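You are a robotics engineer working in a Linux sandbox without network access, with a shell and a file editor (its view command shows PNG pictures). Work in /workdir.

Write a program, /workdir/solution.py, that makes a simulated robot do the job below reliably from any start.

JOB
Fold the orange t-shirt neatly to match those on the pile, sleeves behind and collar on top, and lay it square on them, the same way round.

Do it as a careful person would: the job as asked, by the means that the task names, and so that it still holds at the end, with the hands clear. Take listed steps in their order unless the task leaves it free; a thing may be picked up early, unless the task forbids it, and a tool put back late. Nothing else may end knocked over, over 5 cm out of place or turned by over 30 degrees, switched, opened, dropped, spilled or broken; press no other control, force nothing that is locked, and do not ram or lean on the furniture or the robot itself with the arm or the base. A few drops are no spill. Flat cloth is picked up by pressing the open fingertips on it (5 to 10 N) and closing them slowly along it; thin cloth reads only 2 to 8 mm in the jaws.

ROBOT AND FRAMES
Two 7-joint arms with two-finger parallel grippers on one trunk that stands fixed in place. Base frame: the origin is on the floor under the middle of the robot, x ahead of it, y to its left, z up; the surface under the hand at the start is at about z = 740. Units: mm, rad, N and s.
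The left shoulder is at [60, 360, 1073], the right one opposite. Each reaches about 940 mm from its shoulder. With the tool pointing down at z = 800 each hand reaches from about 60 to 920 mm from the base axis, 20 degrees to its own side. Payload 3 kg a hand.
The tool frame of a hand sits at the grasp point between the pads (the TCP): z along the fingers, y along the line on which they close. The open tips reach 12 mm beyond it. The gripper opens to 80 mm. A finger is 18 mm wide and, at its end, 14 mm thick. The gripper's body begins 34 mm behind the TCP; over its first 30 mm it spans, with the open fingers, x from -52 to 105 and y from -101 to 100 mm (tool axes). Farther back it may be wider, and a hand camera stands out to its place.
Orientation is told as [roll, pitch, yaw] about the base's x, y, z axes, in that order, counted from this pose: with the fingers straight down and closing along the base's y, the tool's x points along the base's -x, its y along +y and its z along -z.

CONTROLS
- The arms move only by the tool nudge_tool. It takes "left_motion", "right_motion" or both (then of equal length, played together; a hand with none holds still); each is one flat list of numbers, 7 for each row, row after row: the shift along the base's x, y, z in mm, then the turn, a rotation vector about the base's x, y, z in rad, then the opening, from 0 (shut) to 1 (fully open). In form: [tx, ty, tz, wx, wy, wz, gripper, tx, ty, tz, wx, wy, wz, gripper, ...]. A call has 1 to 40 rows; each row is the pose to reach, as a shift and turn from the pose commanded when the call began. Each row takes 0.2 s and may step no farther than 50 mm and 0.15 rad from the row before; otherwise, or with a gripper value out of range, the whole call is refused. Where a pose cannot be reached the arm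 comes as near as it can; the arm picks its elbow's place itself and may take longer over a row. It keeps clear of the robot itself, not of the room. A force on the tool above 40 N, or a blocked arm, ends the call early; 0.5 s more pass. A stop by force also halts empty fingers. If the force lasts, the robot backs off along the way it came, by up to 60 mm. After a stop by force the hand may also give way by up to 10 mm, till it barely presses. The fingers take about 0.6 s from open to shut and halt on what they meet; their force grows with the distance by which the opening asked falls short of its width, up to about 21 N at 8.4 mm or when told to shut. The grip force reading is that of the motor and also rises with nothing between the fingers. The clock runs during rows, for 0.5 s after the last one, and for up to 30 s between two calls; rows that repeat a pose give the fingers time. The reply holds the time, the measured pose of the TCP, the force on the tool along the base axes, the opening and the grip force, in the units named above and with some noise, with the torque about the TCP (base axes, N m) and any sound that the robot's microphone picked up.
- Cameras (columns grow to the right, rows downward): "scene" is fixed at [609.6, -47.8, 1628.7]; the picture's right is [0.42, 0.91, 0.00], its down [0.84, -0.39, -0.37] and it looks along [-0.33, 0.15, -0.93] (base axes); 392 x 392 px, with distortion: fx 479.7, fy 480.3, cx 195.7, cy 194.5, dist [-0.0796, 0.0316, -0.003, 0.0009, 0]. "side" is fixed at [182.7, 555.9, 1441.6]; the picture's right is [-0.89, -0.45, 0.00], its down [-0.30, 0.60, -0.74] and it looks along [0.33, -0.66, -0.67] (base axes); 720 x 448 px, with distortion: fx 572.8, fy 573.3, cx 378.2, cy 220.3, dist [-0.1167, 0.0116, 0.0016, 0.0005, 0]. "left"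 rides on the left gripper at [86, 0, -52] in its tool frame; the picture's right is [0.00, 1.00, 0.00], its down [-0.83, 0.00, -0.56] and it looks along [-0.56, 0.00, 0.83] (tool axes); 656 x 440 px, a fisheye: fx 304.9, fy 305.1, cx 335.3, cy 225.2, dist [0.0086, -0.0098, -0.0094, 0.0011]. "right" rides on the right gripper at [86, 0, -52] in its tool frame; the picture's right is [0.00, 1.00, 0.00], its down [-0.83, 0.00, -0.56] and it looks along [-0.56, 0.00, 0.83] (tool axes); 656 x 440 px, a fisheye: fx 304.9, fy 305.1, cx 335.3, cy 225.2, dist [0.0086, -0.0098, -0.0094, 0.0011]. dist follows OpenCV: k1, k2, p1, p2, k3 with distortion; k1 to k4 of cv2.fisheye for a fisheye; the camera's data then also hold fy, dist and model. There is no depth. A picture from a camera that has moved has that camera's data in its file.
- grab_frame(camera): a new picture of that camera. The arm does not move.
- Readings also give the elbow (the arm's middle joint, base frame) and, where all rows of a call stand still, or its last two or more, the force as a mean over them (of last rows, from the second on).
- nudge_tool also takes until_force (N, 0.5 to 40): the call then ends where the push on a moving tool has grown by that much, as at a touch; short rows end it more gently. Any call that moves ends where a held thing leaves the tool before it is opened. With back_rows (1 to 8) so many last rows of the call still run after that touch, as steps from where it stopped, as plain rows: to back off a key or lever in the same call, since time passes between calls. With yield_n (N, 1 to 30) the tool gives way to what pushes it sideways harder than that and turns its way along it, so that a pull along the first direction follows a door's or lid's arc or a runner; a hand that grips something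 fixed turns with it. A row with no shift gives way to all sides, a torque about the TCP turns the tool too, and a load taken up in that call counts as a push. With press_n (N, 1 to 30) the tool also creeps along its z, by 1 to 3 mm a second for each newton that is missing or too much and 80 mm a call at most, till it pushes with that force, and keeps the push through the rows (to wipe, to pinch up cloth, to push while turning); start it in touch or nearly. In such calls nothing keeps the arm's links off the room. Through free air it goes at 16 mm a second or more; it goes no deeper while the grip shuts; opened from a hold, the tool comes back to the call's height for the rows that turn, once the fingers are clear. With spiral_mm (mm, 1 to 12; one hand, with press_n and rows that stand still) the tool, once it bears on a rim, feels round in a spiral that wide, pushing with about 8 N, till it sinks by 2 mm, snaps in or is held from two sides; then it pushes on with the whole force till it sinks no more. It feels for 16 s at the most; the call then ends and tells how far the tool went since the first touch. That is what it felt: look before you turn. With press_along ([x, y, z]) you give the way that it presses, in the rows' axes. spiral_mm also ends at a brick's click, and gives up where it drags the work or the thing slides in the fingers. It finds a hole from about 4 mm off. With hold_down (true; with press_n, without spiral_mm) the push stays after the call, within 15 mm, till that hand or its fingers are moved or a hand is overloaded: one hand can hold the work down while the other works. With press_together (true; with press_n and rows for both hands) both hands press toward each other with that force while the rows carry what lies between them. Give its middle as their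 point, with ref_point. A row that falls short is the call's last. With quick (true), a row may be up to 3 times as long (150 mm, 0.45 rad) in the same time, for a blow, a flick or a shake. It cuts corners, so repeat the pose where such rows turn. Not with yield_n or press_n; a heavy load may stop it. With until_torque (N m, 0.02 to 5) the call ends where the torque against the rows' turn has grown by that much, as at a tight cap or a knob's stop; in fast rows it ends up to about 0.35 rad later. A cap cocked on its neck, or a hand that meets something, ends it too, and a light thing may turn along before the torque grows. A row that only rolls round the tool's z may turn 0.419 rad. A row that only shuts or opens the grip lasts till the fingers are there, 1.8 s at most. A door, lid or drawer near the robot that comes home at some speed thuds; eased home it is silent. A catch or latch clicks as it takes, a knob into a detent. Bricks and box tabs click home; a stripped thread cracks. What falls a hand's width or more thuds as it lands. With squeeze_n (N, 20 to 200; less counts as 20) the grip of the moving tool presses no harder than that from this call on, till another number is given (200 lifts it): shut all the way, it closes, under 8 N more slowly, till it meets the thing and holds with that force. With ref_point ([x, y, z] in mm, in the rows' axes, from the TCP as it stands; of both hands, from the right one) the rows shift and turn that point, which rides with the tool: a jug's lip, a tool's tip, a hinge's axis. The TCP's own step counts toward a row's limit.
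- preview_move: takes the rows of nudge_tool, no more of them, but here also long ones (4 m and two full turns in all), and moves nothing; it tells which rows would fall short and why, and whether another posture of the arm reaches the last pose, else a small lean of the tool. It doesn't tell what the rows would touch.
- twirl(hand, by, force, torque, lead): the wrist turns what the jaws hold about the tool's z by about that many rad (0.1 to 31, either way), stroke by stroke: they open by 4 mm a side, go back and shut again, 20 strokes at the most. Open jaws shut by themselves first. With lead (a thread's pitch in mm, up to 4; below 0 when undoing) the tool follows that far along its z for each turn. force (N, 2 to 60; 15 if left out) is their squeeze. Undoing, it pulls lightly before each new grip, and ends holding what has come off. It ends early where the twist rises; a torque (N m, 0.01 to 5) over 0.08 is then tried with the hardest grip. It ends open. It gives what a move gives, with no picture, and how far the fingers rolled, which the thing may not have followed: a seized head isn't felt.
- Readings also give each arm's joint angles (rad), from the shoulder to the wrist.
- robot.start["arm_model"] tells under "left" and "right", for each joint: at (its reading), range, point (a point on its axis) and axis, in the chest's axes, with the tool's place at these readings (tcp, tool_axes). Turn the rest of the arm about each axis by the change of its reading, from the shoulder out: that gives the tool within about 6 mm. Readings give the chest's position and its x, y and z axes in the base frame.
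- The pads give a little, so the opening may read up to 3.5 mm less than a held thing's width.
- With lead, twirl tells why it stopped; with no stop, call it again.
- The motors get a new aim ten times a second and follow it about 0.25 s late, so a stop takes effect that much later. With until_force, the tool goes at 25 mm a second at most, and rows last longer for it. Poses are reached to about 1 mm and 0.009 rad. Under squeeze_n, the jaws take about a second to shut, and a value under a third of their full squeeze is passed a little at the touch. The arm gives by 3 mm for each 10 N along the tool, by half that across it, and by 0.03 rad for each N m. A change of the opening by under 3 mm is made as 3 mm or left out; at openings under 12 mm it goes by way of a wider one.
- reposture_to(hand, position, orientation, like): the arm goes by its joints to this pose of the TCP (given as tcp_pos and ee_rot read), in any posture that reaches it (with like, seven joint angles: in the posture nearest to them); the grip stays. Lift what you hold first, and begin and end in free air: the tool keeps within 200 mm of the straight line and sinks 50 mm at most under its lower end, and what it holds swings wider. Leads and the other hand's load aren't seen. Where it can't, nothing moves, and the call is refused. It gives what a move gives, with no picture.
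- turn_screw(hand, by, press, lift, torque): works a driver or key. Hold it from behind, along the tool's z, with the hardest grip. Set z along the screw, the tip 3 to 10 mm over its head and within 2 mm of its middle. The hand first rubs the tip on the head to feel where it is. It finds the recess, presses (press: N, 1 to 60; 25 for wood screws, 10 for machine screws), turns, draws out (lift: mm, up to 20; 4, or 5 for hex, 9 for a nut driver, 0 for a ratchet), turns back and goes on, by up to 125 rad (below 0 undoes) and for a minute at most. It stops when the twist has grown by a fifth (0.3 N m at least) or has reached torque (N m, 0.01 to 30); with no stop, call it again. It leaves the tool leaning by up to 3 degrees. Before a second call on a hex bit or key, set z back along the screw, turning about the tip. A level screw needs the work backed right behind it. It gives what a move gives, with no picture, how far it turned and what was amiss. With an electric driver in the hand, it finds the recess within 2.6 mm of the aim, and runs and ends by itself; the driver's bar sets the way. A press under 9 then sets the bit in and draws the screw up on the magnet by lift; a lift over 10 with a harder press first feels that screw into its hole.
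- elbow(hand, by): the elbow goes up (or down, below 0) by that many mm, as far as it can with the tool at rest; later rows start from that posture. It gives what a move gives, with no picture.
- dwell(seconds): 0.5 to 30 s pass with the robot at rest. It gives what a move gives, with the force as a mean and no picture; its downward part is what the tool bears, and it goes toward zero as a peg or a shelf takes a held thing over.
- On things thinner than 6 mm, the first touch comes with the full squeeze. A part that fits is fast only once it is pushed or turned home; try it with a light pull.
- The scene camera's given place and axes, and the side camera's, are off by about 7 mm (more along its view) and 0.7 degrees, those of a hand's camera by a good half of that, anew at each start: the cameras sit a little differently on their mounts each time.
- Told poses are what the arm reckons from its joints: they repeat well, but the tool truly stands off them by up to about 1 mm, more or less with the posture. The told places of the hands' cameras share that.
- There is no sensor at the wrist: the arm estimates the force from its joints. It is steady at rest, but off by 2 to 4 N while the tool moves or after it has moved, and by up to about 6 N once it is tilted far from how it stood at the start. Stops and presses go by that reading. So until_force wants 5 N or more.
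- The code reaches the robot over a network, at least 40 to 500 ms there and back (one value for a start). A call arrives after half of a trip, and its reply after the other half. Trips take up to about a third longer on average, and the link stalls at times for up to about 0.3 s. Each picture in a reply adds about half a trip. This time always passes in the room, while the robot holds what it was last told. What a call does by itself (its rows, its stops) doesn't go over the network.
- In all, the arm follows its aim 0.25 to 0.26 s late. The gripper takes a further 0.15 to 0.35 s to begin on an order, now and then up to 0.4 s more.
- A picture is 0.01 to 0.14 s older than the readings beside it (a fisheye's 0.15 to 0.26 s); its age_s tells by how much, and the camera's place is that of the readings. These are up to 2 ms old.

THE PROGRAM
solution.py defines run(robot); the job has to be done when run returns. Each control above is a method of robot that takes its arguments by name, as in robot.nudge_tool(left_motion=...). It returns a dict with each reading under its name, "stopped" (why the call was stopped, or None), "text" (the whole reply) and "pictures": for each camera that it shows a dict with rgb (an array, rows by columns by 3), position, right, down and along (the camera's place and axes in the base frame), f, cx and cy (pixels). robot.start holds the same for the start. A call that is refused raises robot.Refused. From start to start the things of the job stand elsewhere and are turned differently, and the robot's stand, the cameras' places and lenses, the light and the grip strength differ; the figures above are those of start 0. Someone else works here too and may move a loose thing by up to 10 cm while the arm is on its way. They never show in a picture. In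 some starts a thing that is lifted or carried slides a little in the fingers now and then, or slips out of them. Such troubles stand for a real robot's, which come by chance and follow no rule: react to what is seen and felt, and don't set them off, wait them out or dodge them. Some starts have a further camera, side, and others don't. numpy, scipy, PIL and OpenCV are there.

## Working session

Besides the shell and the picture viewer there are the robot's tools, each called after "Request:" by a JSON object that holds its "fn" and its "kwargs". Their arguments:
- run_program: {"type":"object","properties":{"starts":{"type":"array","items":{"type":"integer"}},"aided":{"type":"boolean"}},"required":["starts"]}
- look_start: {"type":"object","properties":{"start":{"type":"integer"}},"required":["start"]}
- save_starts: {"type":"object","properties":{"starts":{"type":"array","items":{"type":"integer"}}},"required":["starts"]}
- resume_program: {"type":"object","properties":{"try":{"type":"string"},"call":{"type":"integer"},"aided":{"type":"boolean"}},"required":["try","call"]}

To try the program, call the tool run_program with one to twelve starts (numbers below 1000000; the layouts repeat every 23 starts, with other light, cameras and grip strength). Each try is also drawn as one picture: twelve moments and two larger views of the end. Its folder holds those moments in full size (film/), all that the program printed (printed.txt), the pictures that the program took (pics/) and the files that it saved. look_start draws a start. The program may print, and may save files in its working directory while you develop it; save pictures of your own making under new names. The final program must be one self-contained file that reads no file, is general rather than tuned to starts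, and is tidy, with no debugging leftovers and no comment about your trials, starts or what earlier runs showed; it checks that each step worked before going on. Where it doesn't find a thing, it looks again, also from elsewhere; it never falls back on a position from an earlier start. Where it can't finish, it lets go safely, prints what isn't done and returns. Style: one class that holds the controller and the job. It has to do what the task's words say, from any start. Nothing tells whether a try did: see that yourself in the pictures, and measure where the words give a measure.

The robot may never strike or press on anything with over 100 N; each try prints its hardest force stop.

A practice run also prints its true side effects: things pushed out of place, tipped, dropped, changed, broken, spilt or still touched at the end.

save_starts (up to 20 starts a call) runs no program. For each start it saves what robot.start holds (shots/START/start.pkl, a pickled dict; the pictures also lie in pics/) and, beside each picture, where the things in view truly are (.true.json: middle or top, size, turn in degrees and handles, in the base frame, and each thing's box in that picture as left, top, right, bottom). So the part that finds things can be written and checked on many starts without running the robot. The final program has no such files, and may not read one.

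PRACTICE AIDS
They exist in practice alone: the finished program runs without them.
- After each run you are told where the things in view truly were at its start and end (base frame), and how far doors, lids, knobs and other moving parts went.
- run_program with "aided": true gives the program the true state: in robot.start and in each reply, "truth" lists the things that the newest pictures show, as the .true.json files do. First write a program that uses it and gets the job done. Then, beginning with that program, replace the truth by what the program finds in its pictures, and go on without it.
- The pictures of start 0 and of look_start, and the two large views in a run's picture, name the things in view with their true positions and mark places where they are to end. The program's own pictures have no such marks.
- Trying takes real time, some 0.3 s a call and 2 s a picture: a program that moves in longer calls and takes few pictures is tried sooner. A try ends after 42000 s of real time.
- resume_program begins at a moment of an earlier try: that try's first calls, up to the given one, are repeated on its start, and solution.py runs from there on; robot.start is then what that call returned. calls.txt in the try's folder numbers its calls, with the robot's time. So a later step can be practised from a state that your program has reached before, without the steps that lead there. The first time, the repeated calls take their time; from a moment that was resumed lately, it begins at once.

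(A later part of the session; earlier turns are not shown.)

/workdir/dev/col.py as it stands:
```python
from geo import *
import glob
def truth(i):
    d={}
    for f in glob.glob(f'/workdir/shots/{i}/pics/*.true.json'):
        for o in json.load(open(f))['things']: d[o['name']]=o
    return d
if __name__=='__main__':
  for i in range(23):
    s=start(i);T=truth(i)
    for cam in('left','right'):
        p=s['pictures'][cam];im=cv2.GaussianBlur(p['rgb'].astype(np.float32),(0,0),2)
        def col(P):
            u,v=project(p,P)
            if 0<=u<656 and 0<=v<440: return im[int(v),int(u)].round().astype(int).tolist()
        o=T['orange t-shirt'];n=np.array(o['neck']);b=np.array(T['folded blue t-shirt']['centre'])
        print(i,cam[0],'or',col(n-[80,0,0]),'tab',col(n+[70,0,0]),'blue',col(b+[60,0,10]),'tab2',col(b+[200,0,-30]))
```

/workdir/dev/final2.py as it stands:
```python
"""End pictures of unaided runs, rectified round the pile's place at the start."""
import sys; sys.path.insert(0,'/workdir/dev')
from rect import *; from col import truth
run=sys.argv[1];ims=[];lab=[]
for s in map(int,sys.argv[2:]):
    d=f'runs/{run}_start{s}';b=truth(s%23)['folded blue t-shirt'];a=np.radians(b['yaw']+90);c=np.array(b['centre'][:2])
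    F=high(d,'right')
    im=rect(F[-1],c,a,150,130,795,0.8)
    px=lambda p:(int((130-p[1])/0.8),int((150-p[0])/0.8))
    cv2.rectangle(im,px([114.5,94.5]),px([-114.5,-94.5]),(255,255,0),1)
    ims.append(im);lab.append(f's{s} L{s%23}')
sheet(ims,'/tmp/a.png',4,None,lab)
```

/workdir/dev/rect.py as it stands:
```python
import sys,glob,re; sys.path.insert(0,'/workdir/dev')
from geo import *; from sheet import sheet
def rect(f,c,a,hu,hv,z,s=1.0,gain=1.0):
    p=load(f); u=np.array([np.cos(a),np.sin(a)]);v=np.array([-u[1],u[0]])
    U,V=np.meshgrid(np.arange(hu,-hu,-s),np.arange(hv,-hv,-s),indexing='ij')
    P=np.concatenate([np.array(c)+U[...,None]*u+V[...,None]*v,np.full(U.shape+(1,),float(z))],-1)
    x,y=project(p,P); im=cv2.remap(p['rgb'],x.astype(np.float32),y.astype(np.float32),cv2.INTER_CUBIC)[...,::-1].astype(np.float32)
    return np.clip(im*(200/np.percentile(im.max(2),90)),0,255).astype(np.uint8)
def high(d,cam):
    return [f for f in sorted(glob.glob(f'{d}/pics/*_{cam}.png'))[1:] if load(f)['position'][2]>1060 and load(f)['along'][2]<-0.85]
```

Request:
{"fn": "run_program", "kwargs": {"starts": [369,371,372,377,381,383,386,390,368,378,388,385]}}

```text
start 369: the program ran to its end; ended at 170 s after 82 calls; force stops 0; side effects: none; picture: runs/027_start369/film.png
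truly, at the start (base frame, mm): orange t-shirt middle [594.0, 85.0, 742.0], its own corners (two of the hem, then the upper outer ends) [[388.0, -112.0, 742.0], [342.0, 218.0, 742.0], [672.0, 351.0, 743.0], [743.0, -149.0, 743.0]], the middle of its top edge [795.0, 113.0, 742.0], 100% lying open; folded blue t-shirt middle [568.0, -337.0, 771.0], turned -92.0 degrees; folded green t-shirt middle [578.0, -336.0, 750.0], turned -95.0 degrees
truly, at the end (base frame, mm): orange t-shirt middle [550.0, -339.0, 792.0], its own corners (two of the hem, then the upper outer ends) [[629.0, -326.0, 790.0], [622.0, -394.0, 791.0], [591.0, -286.0, 797.0], [585.0, -400.0, 791.0]], the middle of its top edge [671.0, -345.0, 783.0], 29% lying open; folded blue t-shirt middle [568.0, -337.0, 771.0], turned -92.0 degrees; folded green t-shirt middle [578.0, -336.0, 750.0], turned -95.0 degrees
The shirt lies folded on the pile.

start 371: the program ran to its end; ended at 138 s after 69 calls; force stops 0; side effects: none; picture: runs/027_start371/film.png
truly, at the start (base frame, mm): orange t-shirt middle [553.0, -1.0, 742.0], its own corners (two of the hem, then the upper outer ends) [[349.0, -201.0, 742.0], [299.0, 128.0, 742.0], [628.0, 266.0, 743.0], [705.0, -233.0, 743.0]], the middle of its top edge [754.0, 30.0, 742.0], 100% lying open; folded blue t-shirt middle [511.0, -443.0, 771.0], turned -102.0 degrees; folded green t-shirt middle [521.0, -445.0, 750.0], turned -104.0 degrees
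truly, at the end (base frame, mm): orange t-shirt middle [501.0, -444.0, 794.0], its own corners (two of the hem, then the upper outer ends) [[587.0, -448.0, 789.0], [572.0, -498.0, 789.0], [551.0, -391.0, 799.0], [522.0, -509.0, 791.0]], the middle of its top edge [614.0, -464.0, 783.0], 27% lying open; folded blue t-shirt middle [511.0, -443.0, 771.0], turned -102.0 degrees; folded green t-shirt middle [521.0, -445.0, 750.0], turned -104.0 degrees
The shirt lies folded on the pile.

start 372: the program ran to its end; ended at 161 s after 69 calls; force stops 0; side effects: none; picture: runs/027_start372/film.png
truly, at the start (base frame, mm): orange t-shirt middle [477.0, 34.0, 742.0], its own corners (two of the hem, then the upper outer ends) [[274.0, -166.0, 742.0], [223.0, 163.0, 742.0], [551.0, 301.0, 743.0], [630.0, -198.0, 743.0]], the middle of its top edge [677.0, 65.0, 742.0], 100% lying open; folded blue t-shirt middle [497.0, -422.0, 771.0], turned -111.0 degrees; folded green t-shirt middle [507.0, -419.0, 750.0], turned -113.0 degrees
truly, at the end (base frame, mm): orange t-shirt middle [494.0, -429.0, 793.0], its own corners (two of the hem, then the upper outer ends) [[577.0, -434.0, 790.0], [546.0, -495.0, 791.0], [552.0, -394.0, 795.0], [508.0, -476.0, 790.0]], the middle of its top edge [596.0, -489.0, 781.0], 28% lying open; folded blue t-shirt middle [497.0, -422.0, 771.0], turned -111.0 degrees; folded green t-shirt middle [507.0, -419.0, 750.0], turned -113.0 degrees
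The shirt lies folded on the pile.

start 377: the program ran to its end; ended at 149 s after 69 calls; force stops 0; side effects: none; picture: runs/027_start377/film.png
truly, at the start (base frame, mm): orange t-shirt middle [582.0, 53.0, 742.0], its own corners (two of the hem, then the upper outer ends) [[406.0, -172.0, 742.0], [313.0, 148.0, 742.0], [622.0, 327.0, 743.0], [763.0, -157.0, 743.0]], the middle of its top edge [777.0, 110.0, 742.0], 100% lying open; folded blue t-shirt middle [559.0, -418.0, 771.0], turned -92.0 degrees; folded green t-shirt middle [569.0, -418.0, 750.0], turned -95.0 degrees
truly, at the end (base frame, mm): orange t-shirt middle [545.0, -413.0, 793.0], its own corners (two of the hem, then the upper outer ends) [[614.0, -380.0, 790.0], [615.0, -447.0, 791.0], [585.0, -356.0, 798.0], [595.0, -462.0, 791.0]], the middle of its top edge [662.0, -412.0, 783.0], 29% lying open; folded blue t-shirt middle [559.0, -418.0, 771.0], turned -92.0 degrees; folded green t-shirt middle [569.0, -418.0, 750.0], turned -95.0 degrees
The shirt lies folded on the pile.

start 381: the program ran to its end; ended at 135 s after 71 calls; force stops 0; side effects: none; picture: runs/027_start381/film.png
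truly, at the start (base frame, mm): orange t-shirt middle [489.0, 11.0, 742.0], its own corners (two of the hem, then the upper outer ends) [[282.0, -185.0, 742.0], [237.0, 144.0, 742.0], [568.0, 277.0, 743.0], [637.0, -223.0, 743.0]], the middle of its top edge [690.0, 39.0, 742.0], 100% lying open; folded blue t-shirt middle [456.0, -445.0, 771.0], turned -115.0 degrees; folded green t-shirt middle [465.0, -440.0, 750.0], turned -118.0 degrees
truly, at the end (base frame, mm): orange t-shirt middle [453.0, -442.0, 794.0], its own corners (two of the hem, then the upper outer ends) [[542.0, -466.0, 792.0], [521.0, -519.0, 792.0], [503.0, -402.0, 799.0], [456.0, -485.0, 796.0]], the middle of its top edge [554.0, -493.0, 783.0], 27% lying open; folded blue t-shirt middle [456.0, -445.0, 771.0], turned -115.0 degrees; folded green t-shirt middle [465.0, -440.0, 750.0], turned -118.0 degrees
The shirt lies folded on the pile.

start 383: the program ran to its end; ended at 166 s after 71 calls; force stops 0; side effects: none; picture: runs/027_start383/film.png
truly, at the start (base frame, mm): orange t-shirt middle [531.0, 39.0, 742.0], its own corners (two of the hem, then the upper outer ends) [[285.0, -106.0, 742.0], [316.0, 226.0, 742.0], [669.0, 279.0, 743.0], [622.0, -223.0, 743.0]], the middle of its top edge [733.0, 20.0, 742.0], 100% lying open; folded blue t-shirt middle [515.0, -392.0, 771.0], turned -104.0 degrees; folded green t-shirt middle [525.0, -392.0, 750.0], turned -106.0 degrees
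truly, at the end (base frame, mm): orange t-shirt middle [508.0, -397.0, 793.0], its own corners (two of the hem, then the upper outer ends) [[593.0, -400.0, 791.0], [573.0, -460.0, 791.0], [560.0, -353.0, 800.0], [526.0, -446.0, 791.0]], the middle of its top edge [616.0, -430.0, 783.0], 28% lying open; folded blue t-shirt middle [515.0, -392.0, 771.0], turned -104.0 degrees; folded green t-shirt middle [525.0, -392.0, 750.0], turned -106.0 degrees
The shirt lies folded on the pile.

start 386: the program ran to its end; ended at 164 s after 73 calls; force stops 0; side effects: none; picture: runs/027_start386/film.png
truly, at the start (base frame, mm): orange t-shirt middle [573.0, -57.0, 742.0], its own corners (two of the hem, then the upper outer ends) [[367.0, -254.0, 742.0], [320.0, 75.0, 742.0], [651.0, 209.0, 743.0], [722.0, -291.0, 743.0]], the middle of its top edge [774.0, -28.0, 742.0], 100% lying open; folded blue t-shirt middle [605.0, -445.0, 771.0], turned -92.0 degrees; folded green t-shirt middle [615.0, -444.0, 750.0], turned -95.0 degrees
truly, at the end (base frame, mm): orange t-shirt middle [591.0, -450.0, 793.0], its own corners (two of the hem, then the upper outer ends) [[674.0, -436.0, 790.0], [664.0, -506.0, 791.0], [626.0, -391.0, 799.0], [620.0, -504.0, 791.0]], the middle of its top edge [710.0, -460.0, 783.0], 28% lying open; folded blue t-shirt middle [605.0, -445.0, 771.0], turned -92.0 degrees; folded green t-shirt middle [615.0, -444.0, 750.0], turned -95.0 degrees
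The shirt lies folded on the pile.

start 390: the program ran to its end; ended at 171 s after 73 calls; force stops 0; side effects: none; picture: runs/027_start390/film.png
truly, at the start (base frame, mm): orange t-shirt middle [552.0, 154.0, 742.0], its own corners (two of the hem, then the upper outer ends) [[312.0, 0.0, 742.0], [330.0, 333.0, 742.0], [681.0, 399.0, 743.0], [653.0, -104.0, 743.0]], the middle of its top edge [755.0, 143.0, 742.0], 100% lying open; folded blue t-shirt middle [567.0, -346.0, 771.0], turned -100.0 degrees; folded green t-shirt middle [577.0, -348.0, 750.0], turned -103.0 degrees
truly, at the end (base frame, mm): orange t-shirt middle [561.0, -347.0, 794.0], its own corners (two of the hem, then the upper outer ends) [[638.0, -337.0, 789.0], [625.0, -397.0, 790.0], [613.0, -297.0, 797.0], [600.0, -401.0, 791.0]], the middle of its top edge [677.0, -371.0, 783.0], 28% lying open; folded blue t-shirt middle [567.0, -346.0, 771.0], turned -100.0 degrees; folded green t-shirt middle [577.0, -348.0, 750.0], turned -103.0 degrees
The shirt lies folded on the pile.

start 368: the program ran to its end; ended at 154 s after 71 calls; force stops 0; side effects: none; picture: runs/027_start368/film.png
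truly, at the start (base frame, mm): orange t-shirt middle [500.0, 109.0, 742.0], its own corners (two of the hem, then the upper outer ends) [[263.0, -50.0, 742.0], [274.0, 283.0, 742.0], [623.0, 358.0, 743.0], [607.0, -147.0, 743.0]], the middle of its top edge [703.0, 103.0, 742.0], 100% lying open; folded blue t-shirt middle [467.0, -339.0, 771.0], turned -69.0 degrees; folded green t-shirt middle [476.0, -331.0, 750.0], turned -71.0 degrees
truly, at the end (base frame, mm): orange t-shirt middle [454.0, -346.0, 793.0], its own corners (two of the hem, then the upper outer ends) [[519.0, -291.0, 790.0], [543.0, -349.0, 790.0], [471.0, -281.0, 801.0], [514.0, -374.0, 791.0]], the middle of its top edge [561.0, -306.0, 783.0], 29% lying open; folded blue t-shirt middle [467.0, -339.0, 771.0], turned -69.0 degrees; folded green t-shirt middle [476.0, -331.0, 750.0], turned -71.0 degrees
The shirt lies folded on the pile.

start 378: the program ran to its end; ended at 141 s after 73 calls; force stops 0; side effects: none; picture: runs/027_start378/film.png
truly, at the start (base frame, mm): orange t-shirt middle [513.0, 38.0, 742.0], its own corners (two of the hem, then the upper outer ends) [[267.0, -105.0, 742.0], [299.0, 226.0, 742.0], [652.0, 279.0, 743.0], [603.0, -224.0, 743.0]], the middle of its top edge [715.0, 19.0, 742.0], 100% lying open; folded blue t-shirt middle [443.0, -367.0, 771.0], turned -97.0 degrees; folded green t-shirt middle [453.0, -370.0, 750.0], turned -99.0 degrees
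truly, at the end (base frame, mm): orange t-shirt middle [433.0, -367.0, 793.0], its own corners (two of the hem, then the upper outer ends) [[516.0, -352.0, 790.0], [508.0, -417.0, 791.0], [473.0, -305.0, 800.0], [463.0, -420.0, 791.0]], the middle of its top edge [548.0, -396.0, 783.0], 28% lying open; folded blue t-shirt middle [443.0, -367.0, 771.0], turned -97.0 degrees; folded green t-shirt middle [453.0, -370.0, 750.0], turned -99.0 degrees
The shirt lies folded on the pile.

start 388: the program ran to its end; ended at 144 s after 74 calls; force stops 0; side effects: none; picture: runs/027_start388/film.png
truly, at the start (base frame, mm): orange t-shirt middle [539.0, 34.0, 742.0], its own corners (two of the hem, then the upper outer ends) [[335.0, -165.0, 742.0], [285.0, 164.0, 742.0], [615.0, 301.0, 743.0], [690.0, -198.0, 743.0]], the middle of its top edge [740.0, 65.0, 742.0], 100% lying open; folded blue t-shirt middle [379.0, -380.0, 771.0], turned -87.0 degrees; folded green t-shirt middle [391.0, -374.0, 750.0], turned -90.0 degrees
truly, at the end (base frame, mm): orange t-shirt middle [370.0, -370.0, 792.0], its own corners (two of the hem, then the upper outer ends) [[447.0, -331.0, 790.0], [454.0, -406.0, 790.0], [396.0, -311.0, 798.0], [416.0, -413.0, 791.0]], the middle of its top edge [491.0, -364.0, 783.0], 29% lying open; folded blue t-shirt middle [379.0, -380.0, 771.0], turned -87.0 degrees; folded green t-shirt middle [391.0, -374.0, 750.0], turned -90.0 degrees
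The shirt lies folded on the pile.

start 385: the program ran to its end; ended at 146 s after 73 calls; force stops 0; side effects: none; picture: runs/027_start385/film.png
truly, at the start (base frame, mm): orange t-shirt middle [542.0, 16.0, 742.0], its own corners (two of the hem, then the upper outer ends) [[377.0, -216.0, 742.0], [269.0, 99.0, 742.0], [569.0, 292.0, 743.0], [732.0, -185.0, 743.0]], the middle of its top edge [734.0, 82.0, 742.0], 100% lying open; folded blue t-shirt middle [376.0, -429.0, 771.0], turned -75.0 degrees; folded green t-shirt middle [386.0, -417.0, 750.0], turned -78.0 degrees
truly, at the end (base frame, mm): orange t-shirt middle [369.0, -431.0, 792.0], its own corners (two of the hem, then the upper outer ends) [[434.0, -380.0, 790.0], [456.0, -446.0, 791.0], [395.0, -373.0, 796.0], [404.0, -464.0, 790.0]], the middle of its top edge [487.0, -417.0, 783.0], 30% lying open; folded blue t-shirt middle [376.0, -429.0, 771.0], turned -76.0 degrees; folded green t-shirt middle [386.0, -417.0, 750.0], turned -78.0 degrees
The shirt lies folded on the pile.
```

```bash
cd /workdir; cmp solution.py dev/core.py && echo same; python3 dev/final2.py 027 369 371 372 377 381 383 386 390 368 378 388 385; sed -n 60,140p dev/mock.py
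```

```text
same
    def dwell(s,seconds):
        s.tick();s.t+=seconds;return s.read()
    def on(s,xy): return any(len(P)>2 and cv2.pointPolygonTest(P.astype(np.float32),tuple(map(float,xy)),True)>-3 for P in s.polys)
    def nudge_tool(s,left_motion=None,right_motion=None,**kw):
        s.tick();M={h:np.array(m).reshape(-1,7) for h,m in(('left',left_motion),('right',right_motion)) if m is not None}
        n={len(m) for m in M.values()};assert len(n)==1;n=n.pop();assert 1<=n<=40
        rel={};s.trace=getattr(s,'trace',[])+[(h,s.P[h]+r[:3]) for h,m in M.items() for r in m if h in s.held]
        Q=[s.P[h][:2]+(M[h][:,:2] if h in M else np.zeros((n,2))) for h in s.P];s.gap.append(int(np.linalg.norm(Q[0]-Q[1],axis=1).min()))
        for h,m in M.items():
            z=np.vstack([np.zeros(7),m]);assert np.linalg.norm(np.diff(z[:,:3],axis=0),axis=1).max()<=50,'step'
            r=Rot.from_rotvec(z[:,3:6]);assert (r[1:]*r[:-1].inv()).magnitude().max()<=.15,'turn'
            assert (s.P[h][2]+z[:,2]).min()>750,'table'
            if len(s.held)==2 and h=='left' and s.P[h][2]+z[:,2].max()<775 and np.hypot(*m[-1,:2])>4 and m[:,6].max()==0:
                s.polys=[P+m[-1,:2] for P in s.polys];s.held={k:(a+[*m[-1,:2],0],r_) for k,(a,r_) in s.held.items()}
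            P0=s.P[h].copy();s.P[h]=s.P[h]+m[-1,:3];s.R[h]=r[-1]*s.R[h];w=m[-1,6]*79.9
            if w<1 and s.w[h]>1 and s.P[h][2]<(775 if s.z<770 else 815) and s.on(s.P[h][:2]): s.held[h]=(s.P[h].copy(),s.R[h])
            if w>10 and h in s.held: rel[h]=s.held.pop(h)
            s.w[h]=w
        if len(rel)==2:
            mid=[(a[:2]+s.P[h][:2])/2 for h,(a,_) in rel.items()];d=mid[1]-mid[0];nn=np.array([-d[1],d[0]])/np.linalg.norm(d)
            way=rel['left'][0][:2]-s.P['left'][:2];nn*=np.sign(nn@way)
            if np.linalg.norm(way)>25: s.polys=[clip(P,mid[0]+(22 if s.z==746 else -5)*nn,nn) for P in s.polys];s.z+=2
        elif rel:
            (h,(a,r)),=rel.items()
            if np.linalg.norm(a-s.P[h])>10:
                da=s.R[h].as_euler('xyz')[2]-r.as_euler('xyz')[2]
                s.polys=[(P-a[:2])@R2(da)+P0[:2] for P in s.polys];s.z=790 if s.P[h][2]>790 else s.z;d=P0[:2]-s.P[h][:2];s.polys=[P+16*d/(np.linalg.norm(d)+1e-6) for P in s.polys]
        s.t+=.5+.2*n;return s.read()
if __name__=='__main__':
    ns={};exec(open('/workdir/solution.py').read(),ns)
    for i in map(int,sys.argv[1:]):
        m=Mock(i);ns['run'](m);print('== start',i,'time %.1f cpu %.1f calls %d'%(m.t,m.cputot,m.n),min(m.gap))
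```

View /tmp/a.png

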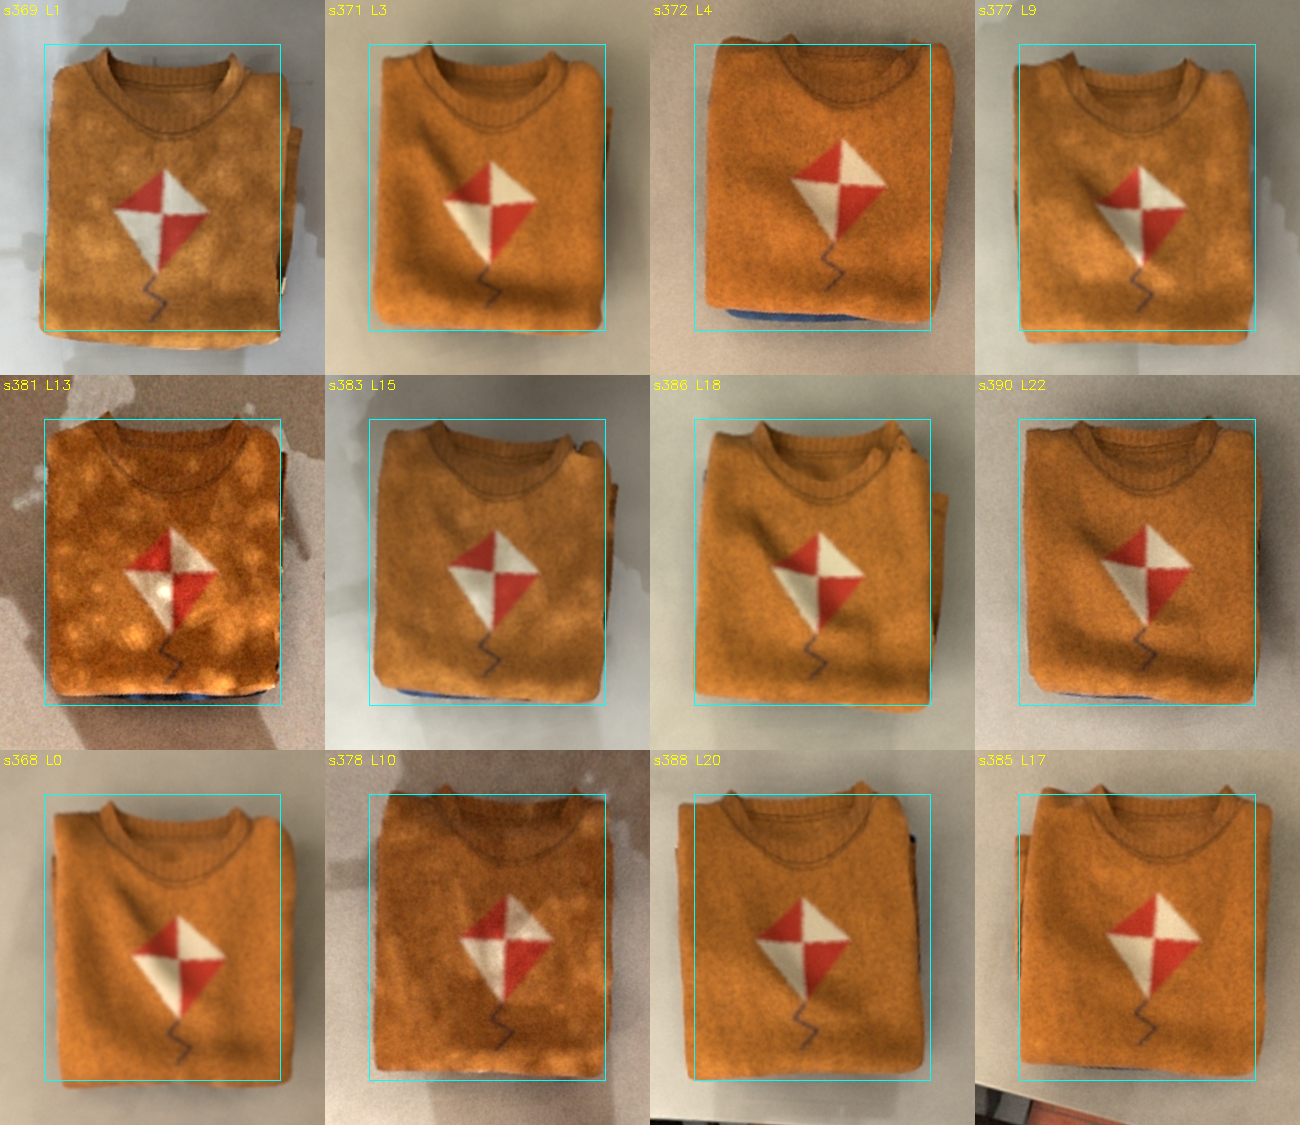

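```bash
cd /workdir; cmp solution.py dev/core.py && echo same; wc solution.py; ls; ls dev | head -80; cat dev/mock.py | head -150
```

```text
same
  930  6126 50628 solution.py
dev
pics
runs
shots
solution.py
start0
base.py
cal.py
col.py
contact.py
core.py
core_r1.py
core_r2.py
core_r3.py
core_r4.py
core_r5.py
core_r6.py
core_r7.py
core_r8.py
core_r9.py
dbg.py
dbg2.py
e1.py
e2.py
e3.py
e4.py
e5.py
e6.py
e7.py
e8.py
e9.py
endcal.py
final.py
final2.py
fitturn.py
gate.py
geo.py
lp2.py
lp3.py
lp4.py
lp5.py
mk9.sh
mock.py
padtest.py
piletest.py
pulls.py
rect.py
s1.png
s2.png
shear.py
sheet.py
stage.py
summ.sh
t1.png
t1.py
t2.png
t2.py
towcal.py
"""Kinematic stand-in for the robot, only to catch coding errors."""
import sys,numpy as np,cv2,pickle,time
sys.path.insert(0,'/workdir/dev')
from geo import project,start
from col import truth
from scipy.spatial.transform import Rotation as Rot
DOWN=np.diag([-1.,1,-1])
half=np.array([[0, 166.5], [267, 165], [251, 204], [343, 260], [399, 164],[440, 63], [449, 53.5], [437.5, 28.5], [434.5, 0]])
T=np.vstack([half,half[-2::-1]*[1,-1]])
def clip(P,p,n):
    out=[]
    for a,b in zip(P,np.roll(P,-1,0)):
        da,db=(a-p)@n,(b-p)@n
        if da<=0: out.append(a)
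        if da*db<0: out.append(a+(b-a)*da/(da-db))
    return np.array(out)
def R2(a): return np.array([[np.cos(a),np.sin(a)],[-np.sin(a),np.cos(a)]])
class Refused(Exception): pass
class Mock:
    Refused=Refused
    def __init__(s,i,events=None):
        s.s=start(i);t=truth(i);o=t['orange t-shirt'];k=np.array(o['own_corners'])[:,:2]
        O=(k[0]+k[1])/2;ax=np.array(o['neck'][:2])-O
        s.polys=[T@R2(np.arctan2(ax[1],ax[0]))+O];s.z=742
        F=clip(clip(clip(T,np.array([0,94.5]),np.array([0,1])),np.array([0,-94.5]),np.array([0,-1])),np.array([220,0]),np.array([-1,0]))-[334.5,0]
        s.pile=[(F@R2(np.radians(t[n]['yaw']+90))+t[n]['centre'][:2],t[n]['centre'][2]+3,c) for n,c in(('folded green t-shirt',(30,60,30)),('folded blue t-shirt',(35,48,66)))]
        s.P={h:np.array(s.s[h+'_tcp_pos']) for h in('left','right')};s.R={h:Rot.from_euler('xyz',s.s[h+'_ee_rot']) for h in s.P}
        s.w={h:79.9 for h in s.P};s.t=0;s.held={};s.n=0;s.events=events or {};s.cpu=time.process_time();s.cputot=0
        s.start=s.read();s.start['pictures']=s.s['pictures'];s.gap=[]
    def read(s,stopped=None):
        d={'time':s.t,'stopped':stopped,'text':'time: 0','pictures':{}}
        for h in s.P:
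            d[h+'_tcp_pos']=s.P[h].round(1).tolist();d[h+'_ee_rot']=s.R[h].as_euler('xyz').round(3).tolist();d[h+'_wrist_force']=[0,0,0.]
            d[h+'_grip_width']=max(s.w[h],4. if h in s.held else 0);d[h+'_grip_force']=0;d[h+'_joint angles']=[0.]*7
        s.cpu=time.process_time()
        return d
    def pic(s,h):
        if h not in s.P: return {}
        p=dict(s.s['pictures'][h]);A=s.R[h].as_matrix()@DOWN
        p.update(position=s.P[h]+A@[86.3,0,-52],right=A@[0,1,0],down=A@[-.827,0,-.562],along=A@[-.562,0,.827])
        yy,xx=np.mgrid[0:440,0:656];a=(xx-p['cx'])/p['f'];b=(yy-p['cy'])/p['fy'];td=np.hypot(a,b)+1e-9;t=td.copy();k=p['dist']
        for _ in range(3): t=td/(1+t**2*(k[0]+t**2*(k[1]+t**2*(k[2]+t**2*k[3]))))
        r=(np.sin(t)*a/td)[...,None]*p['right']+(np.sin(t)*b/td)[...,None]*p['down']+np.cos(t)[...,None]*p['along']
        im=np.zeros((440,656,3),np.uint8);im[:]=(140,132,115)
        for P,z,c in s.pile+[(P,s.z,(140,85,35)) for P in s.polys]:
            if len(P)<3: continue
            m=np.zeros((2000,1200),np.uint8);cv2.fillPoly(m,[((P+[0,1000])*8).round().astype(np.int32)],1,shift=3)
            l=(z-p['position'][2])/np.minimum(r[...,2],-1e-3)
            im[cv2.remap(m,(p['position'][0]+l*r[...,0]).astype(np.float32),(p['position'][1]+l*r[...,1]+1000).astype(np.float32),0)>0]=c
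        for sg in(-1,1):
            u,v=project(p,s.P[h]+A@[-4.5,sg*(6.5+s.w[h]/2),6.6]);cv2.ellipse(im,(int(round(u.item())),int(round(v.item()))),(22,31),0,0,360,(45,38,36),-1)
        im[td>1.1]=0;p['rgb']=im;return p
    def tick(s):
        dt=time.process_time()-s.cpu;s.cputot+=dt;s.t+=dt+0.1;s.n+=1
        if s.n in s.events: s.events[s.n](s)
    def grab_frame(s,camera):
        s.tick();p=s.pic(camera);d=s.read();d['pictures']={camera:p};return d
    def preview_move(s,**kw):
        assert all(len(m)<=280 for m in kw.values());s.tick();return {'text':'every row is in reach'}
    def dwell(s,seconds):
        s.tick();s.t+=seconds;return s.read()
    def on(s,xy): return any(len(P)>2 and cv2.pointPolygonTest(P.astype(np.float32),tuple(map(float,xy)),True)>-3 for P in s.polys)
    def nudge_tool(s,left_motion=None,right_motion=None,**kw):
        s.tick();M={h:np.array(m).reshape(-1,7) for h,m in(('left',left_motion),('right',right_motion)) if m is not None}
        n={len(m) for m in M.values()};assert len(n)==1;n=n.pop();assert 1<=n<=40
        rel={};s.trace=getattr(s,'trace',[])+[(h,s.P[h]+r[:3]) for h,m in M.items() for r in m if h in s.held]
        Q=[s.P[h][:2]+(M[h][:,:2] if h in M else np.zeros((n,2))) for h in s.P];s.gap.append(int(np.linalg.norm(Q[0]-Q[1],axis=1).min()))
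        for h,m in M.items():
            z=np.vstack([np.zeros(7),m]);assert np.linalg.norm(np.diff(z[:,:3],axis=0),axis=1).max()<=50,'step'
            r=Rot.from_rotvec(z[:,3:6]);assert (r[1:]*r[:-1].inv()).magnitude().max()<=.15,'turn'
            assert (s.P[h][2]+z[:,2]).min()>750,'table'
            if len(s.held)==2 and h=='left' and s.P[h][2]+z[:,2].max()<775 and np.hypot(*m[-1,:2])>4 and m[:,6].max()==0:
                s.polys=[P+m[-1,:2] for P in s.polys];s.held={k:(a+[*m[-1,:2],0],r_) for k,(a,r_) in s.held.items()}
            P0=s.P[h].copy();s.P[h]=s.P[h]+m[-1,:3];s.R[h]=r[-1]*s.R[h];w=m[-1,6]*79.9
            if w<1 and s.w[h]>1 and s.P[h][2]<(775 if s.z<770 else 815) and s.on(s.P[h][:2]): s.held[h]=(s.P[h].copy(),s.R[h])
            if w>10 and h in s.held: rel[h]=s.held.pop(h)
            s.w[h]=w
        if len(rel)==2:
            mid=[(a[:2]+s.P[h][:2])/2 for h,(a,_) in rel.items()];d=mid[1]-mid[0];nn=np.array([-d[1],d[0]])/np.linalg.norm(d)
            way=rel['left'][0][:2]-s.P['left'][:2];nn*=np.sign(nn@way)
            if np.linalg.norm(way)>25: s.polys=[clip(P,mid[0]+(22 if s.z==746 else -5)*nn,nn) for P in s.polys];s.z+=2
        elif rel:
            (h,(a,r)),=rel.items()
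            if np.linalg.norm(a-s.P[h])>10:
                da=s.R[h].as_euler('xyz')[2]-r.as_euler('xyz')[2]
                s.polys=[(P-a[:2])@R2(da)+P0[:2] for P in s.polys];s.z=790 if s.P[h][2]>790 else s.z;d=P0[:2]-s.P[h][:2];s.polys=[P+16*d/(np.linalg.norm(d)+1e-6) for P in s.polys]
        s.t+=.5+.2*n;return s.read()
if __name__=='__main__':
    ns={};exec(open('/workdir/solution.py').read(),ns)
    for i in map(int,sys.argv[1:]):
        m=Mock(i);ns['run'](m);print('== start',i,'time %.1f cpu %.1f calls %d'%(m.t,m.cputot,m.n),min(m.gap))
```

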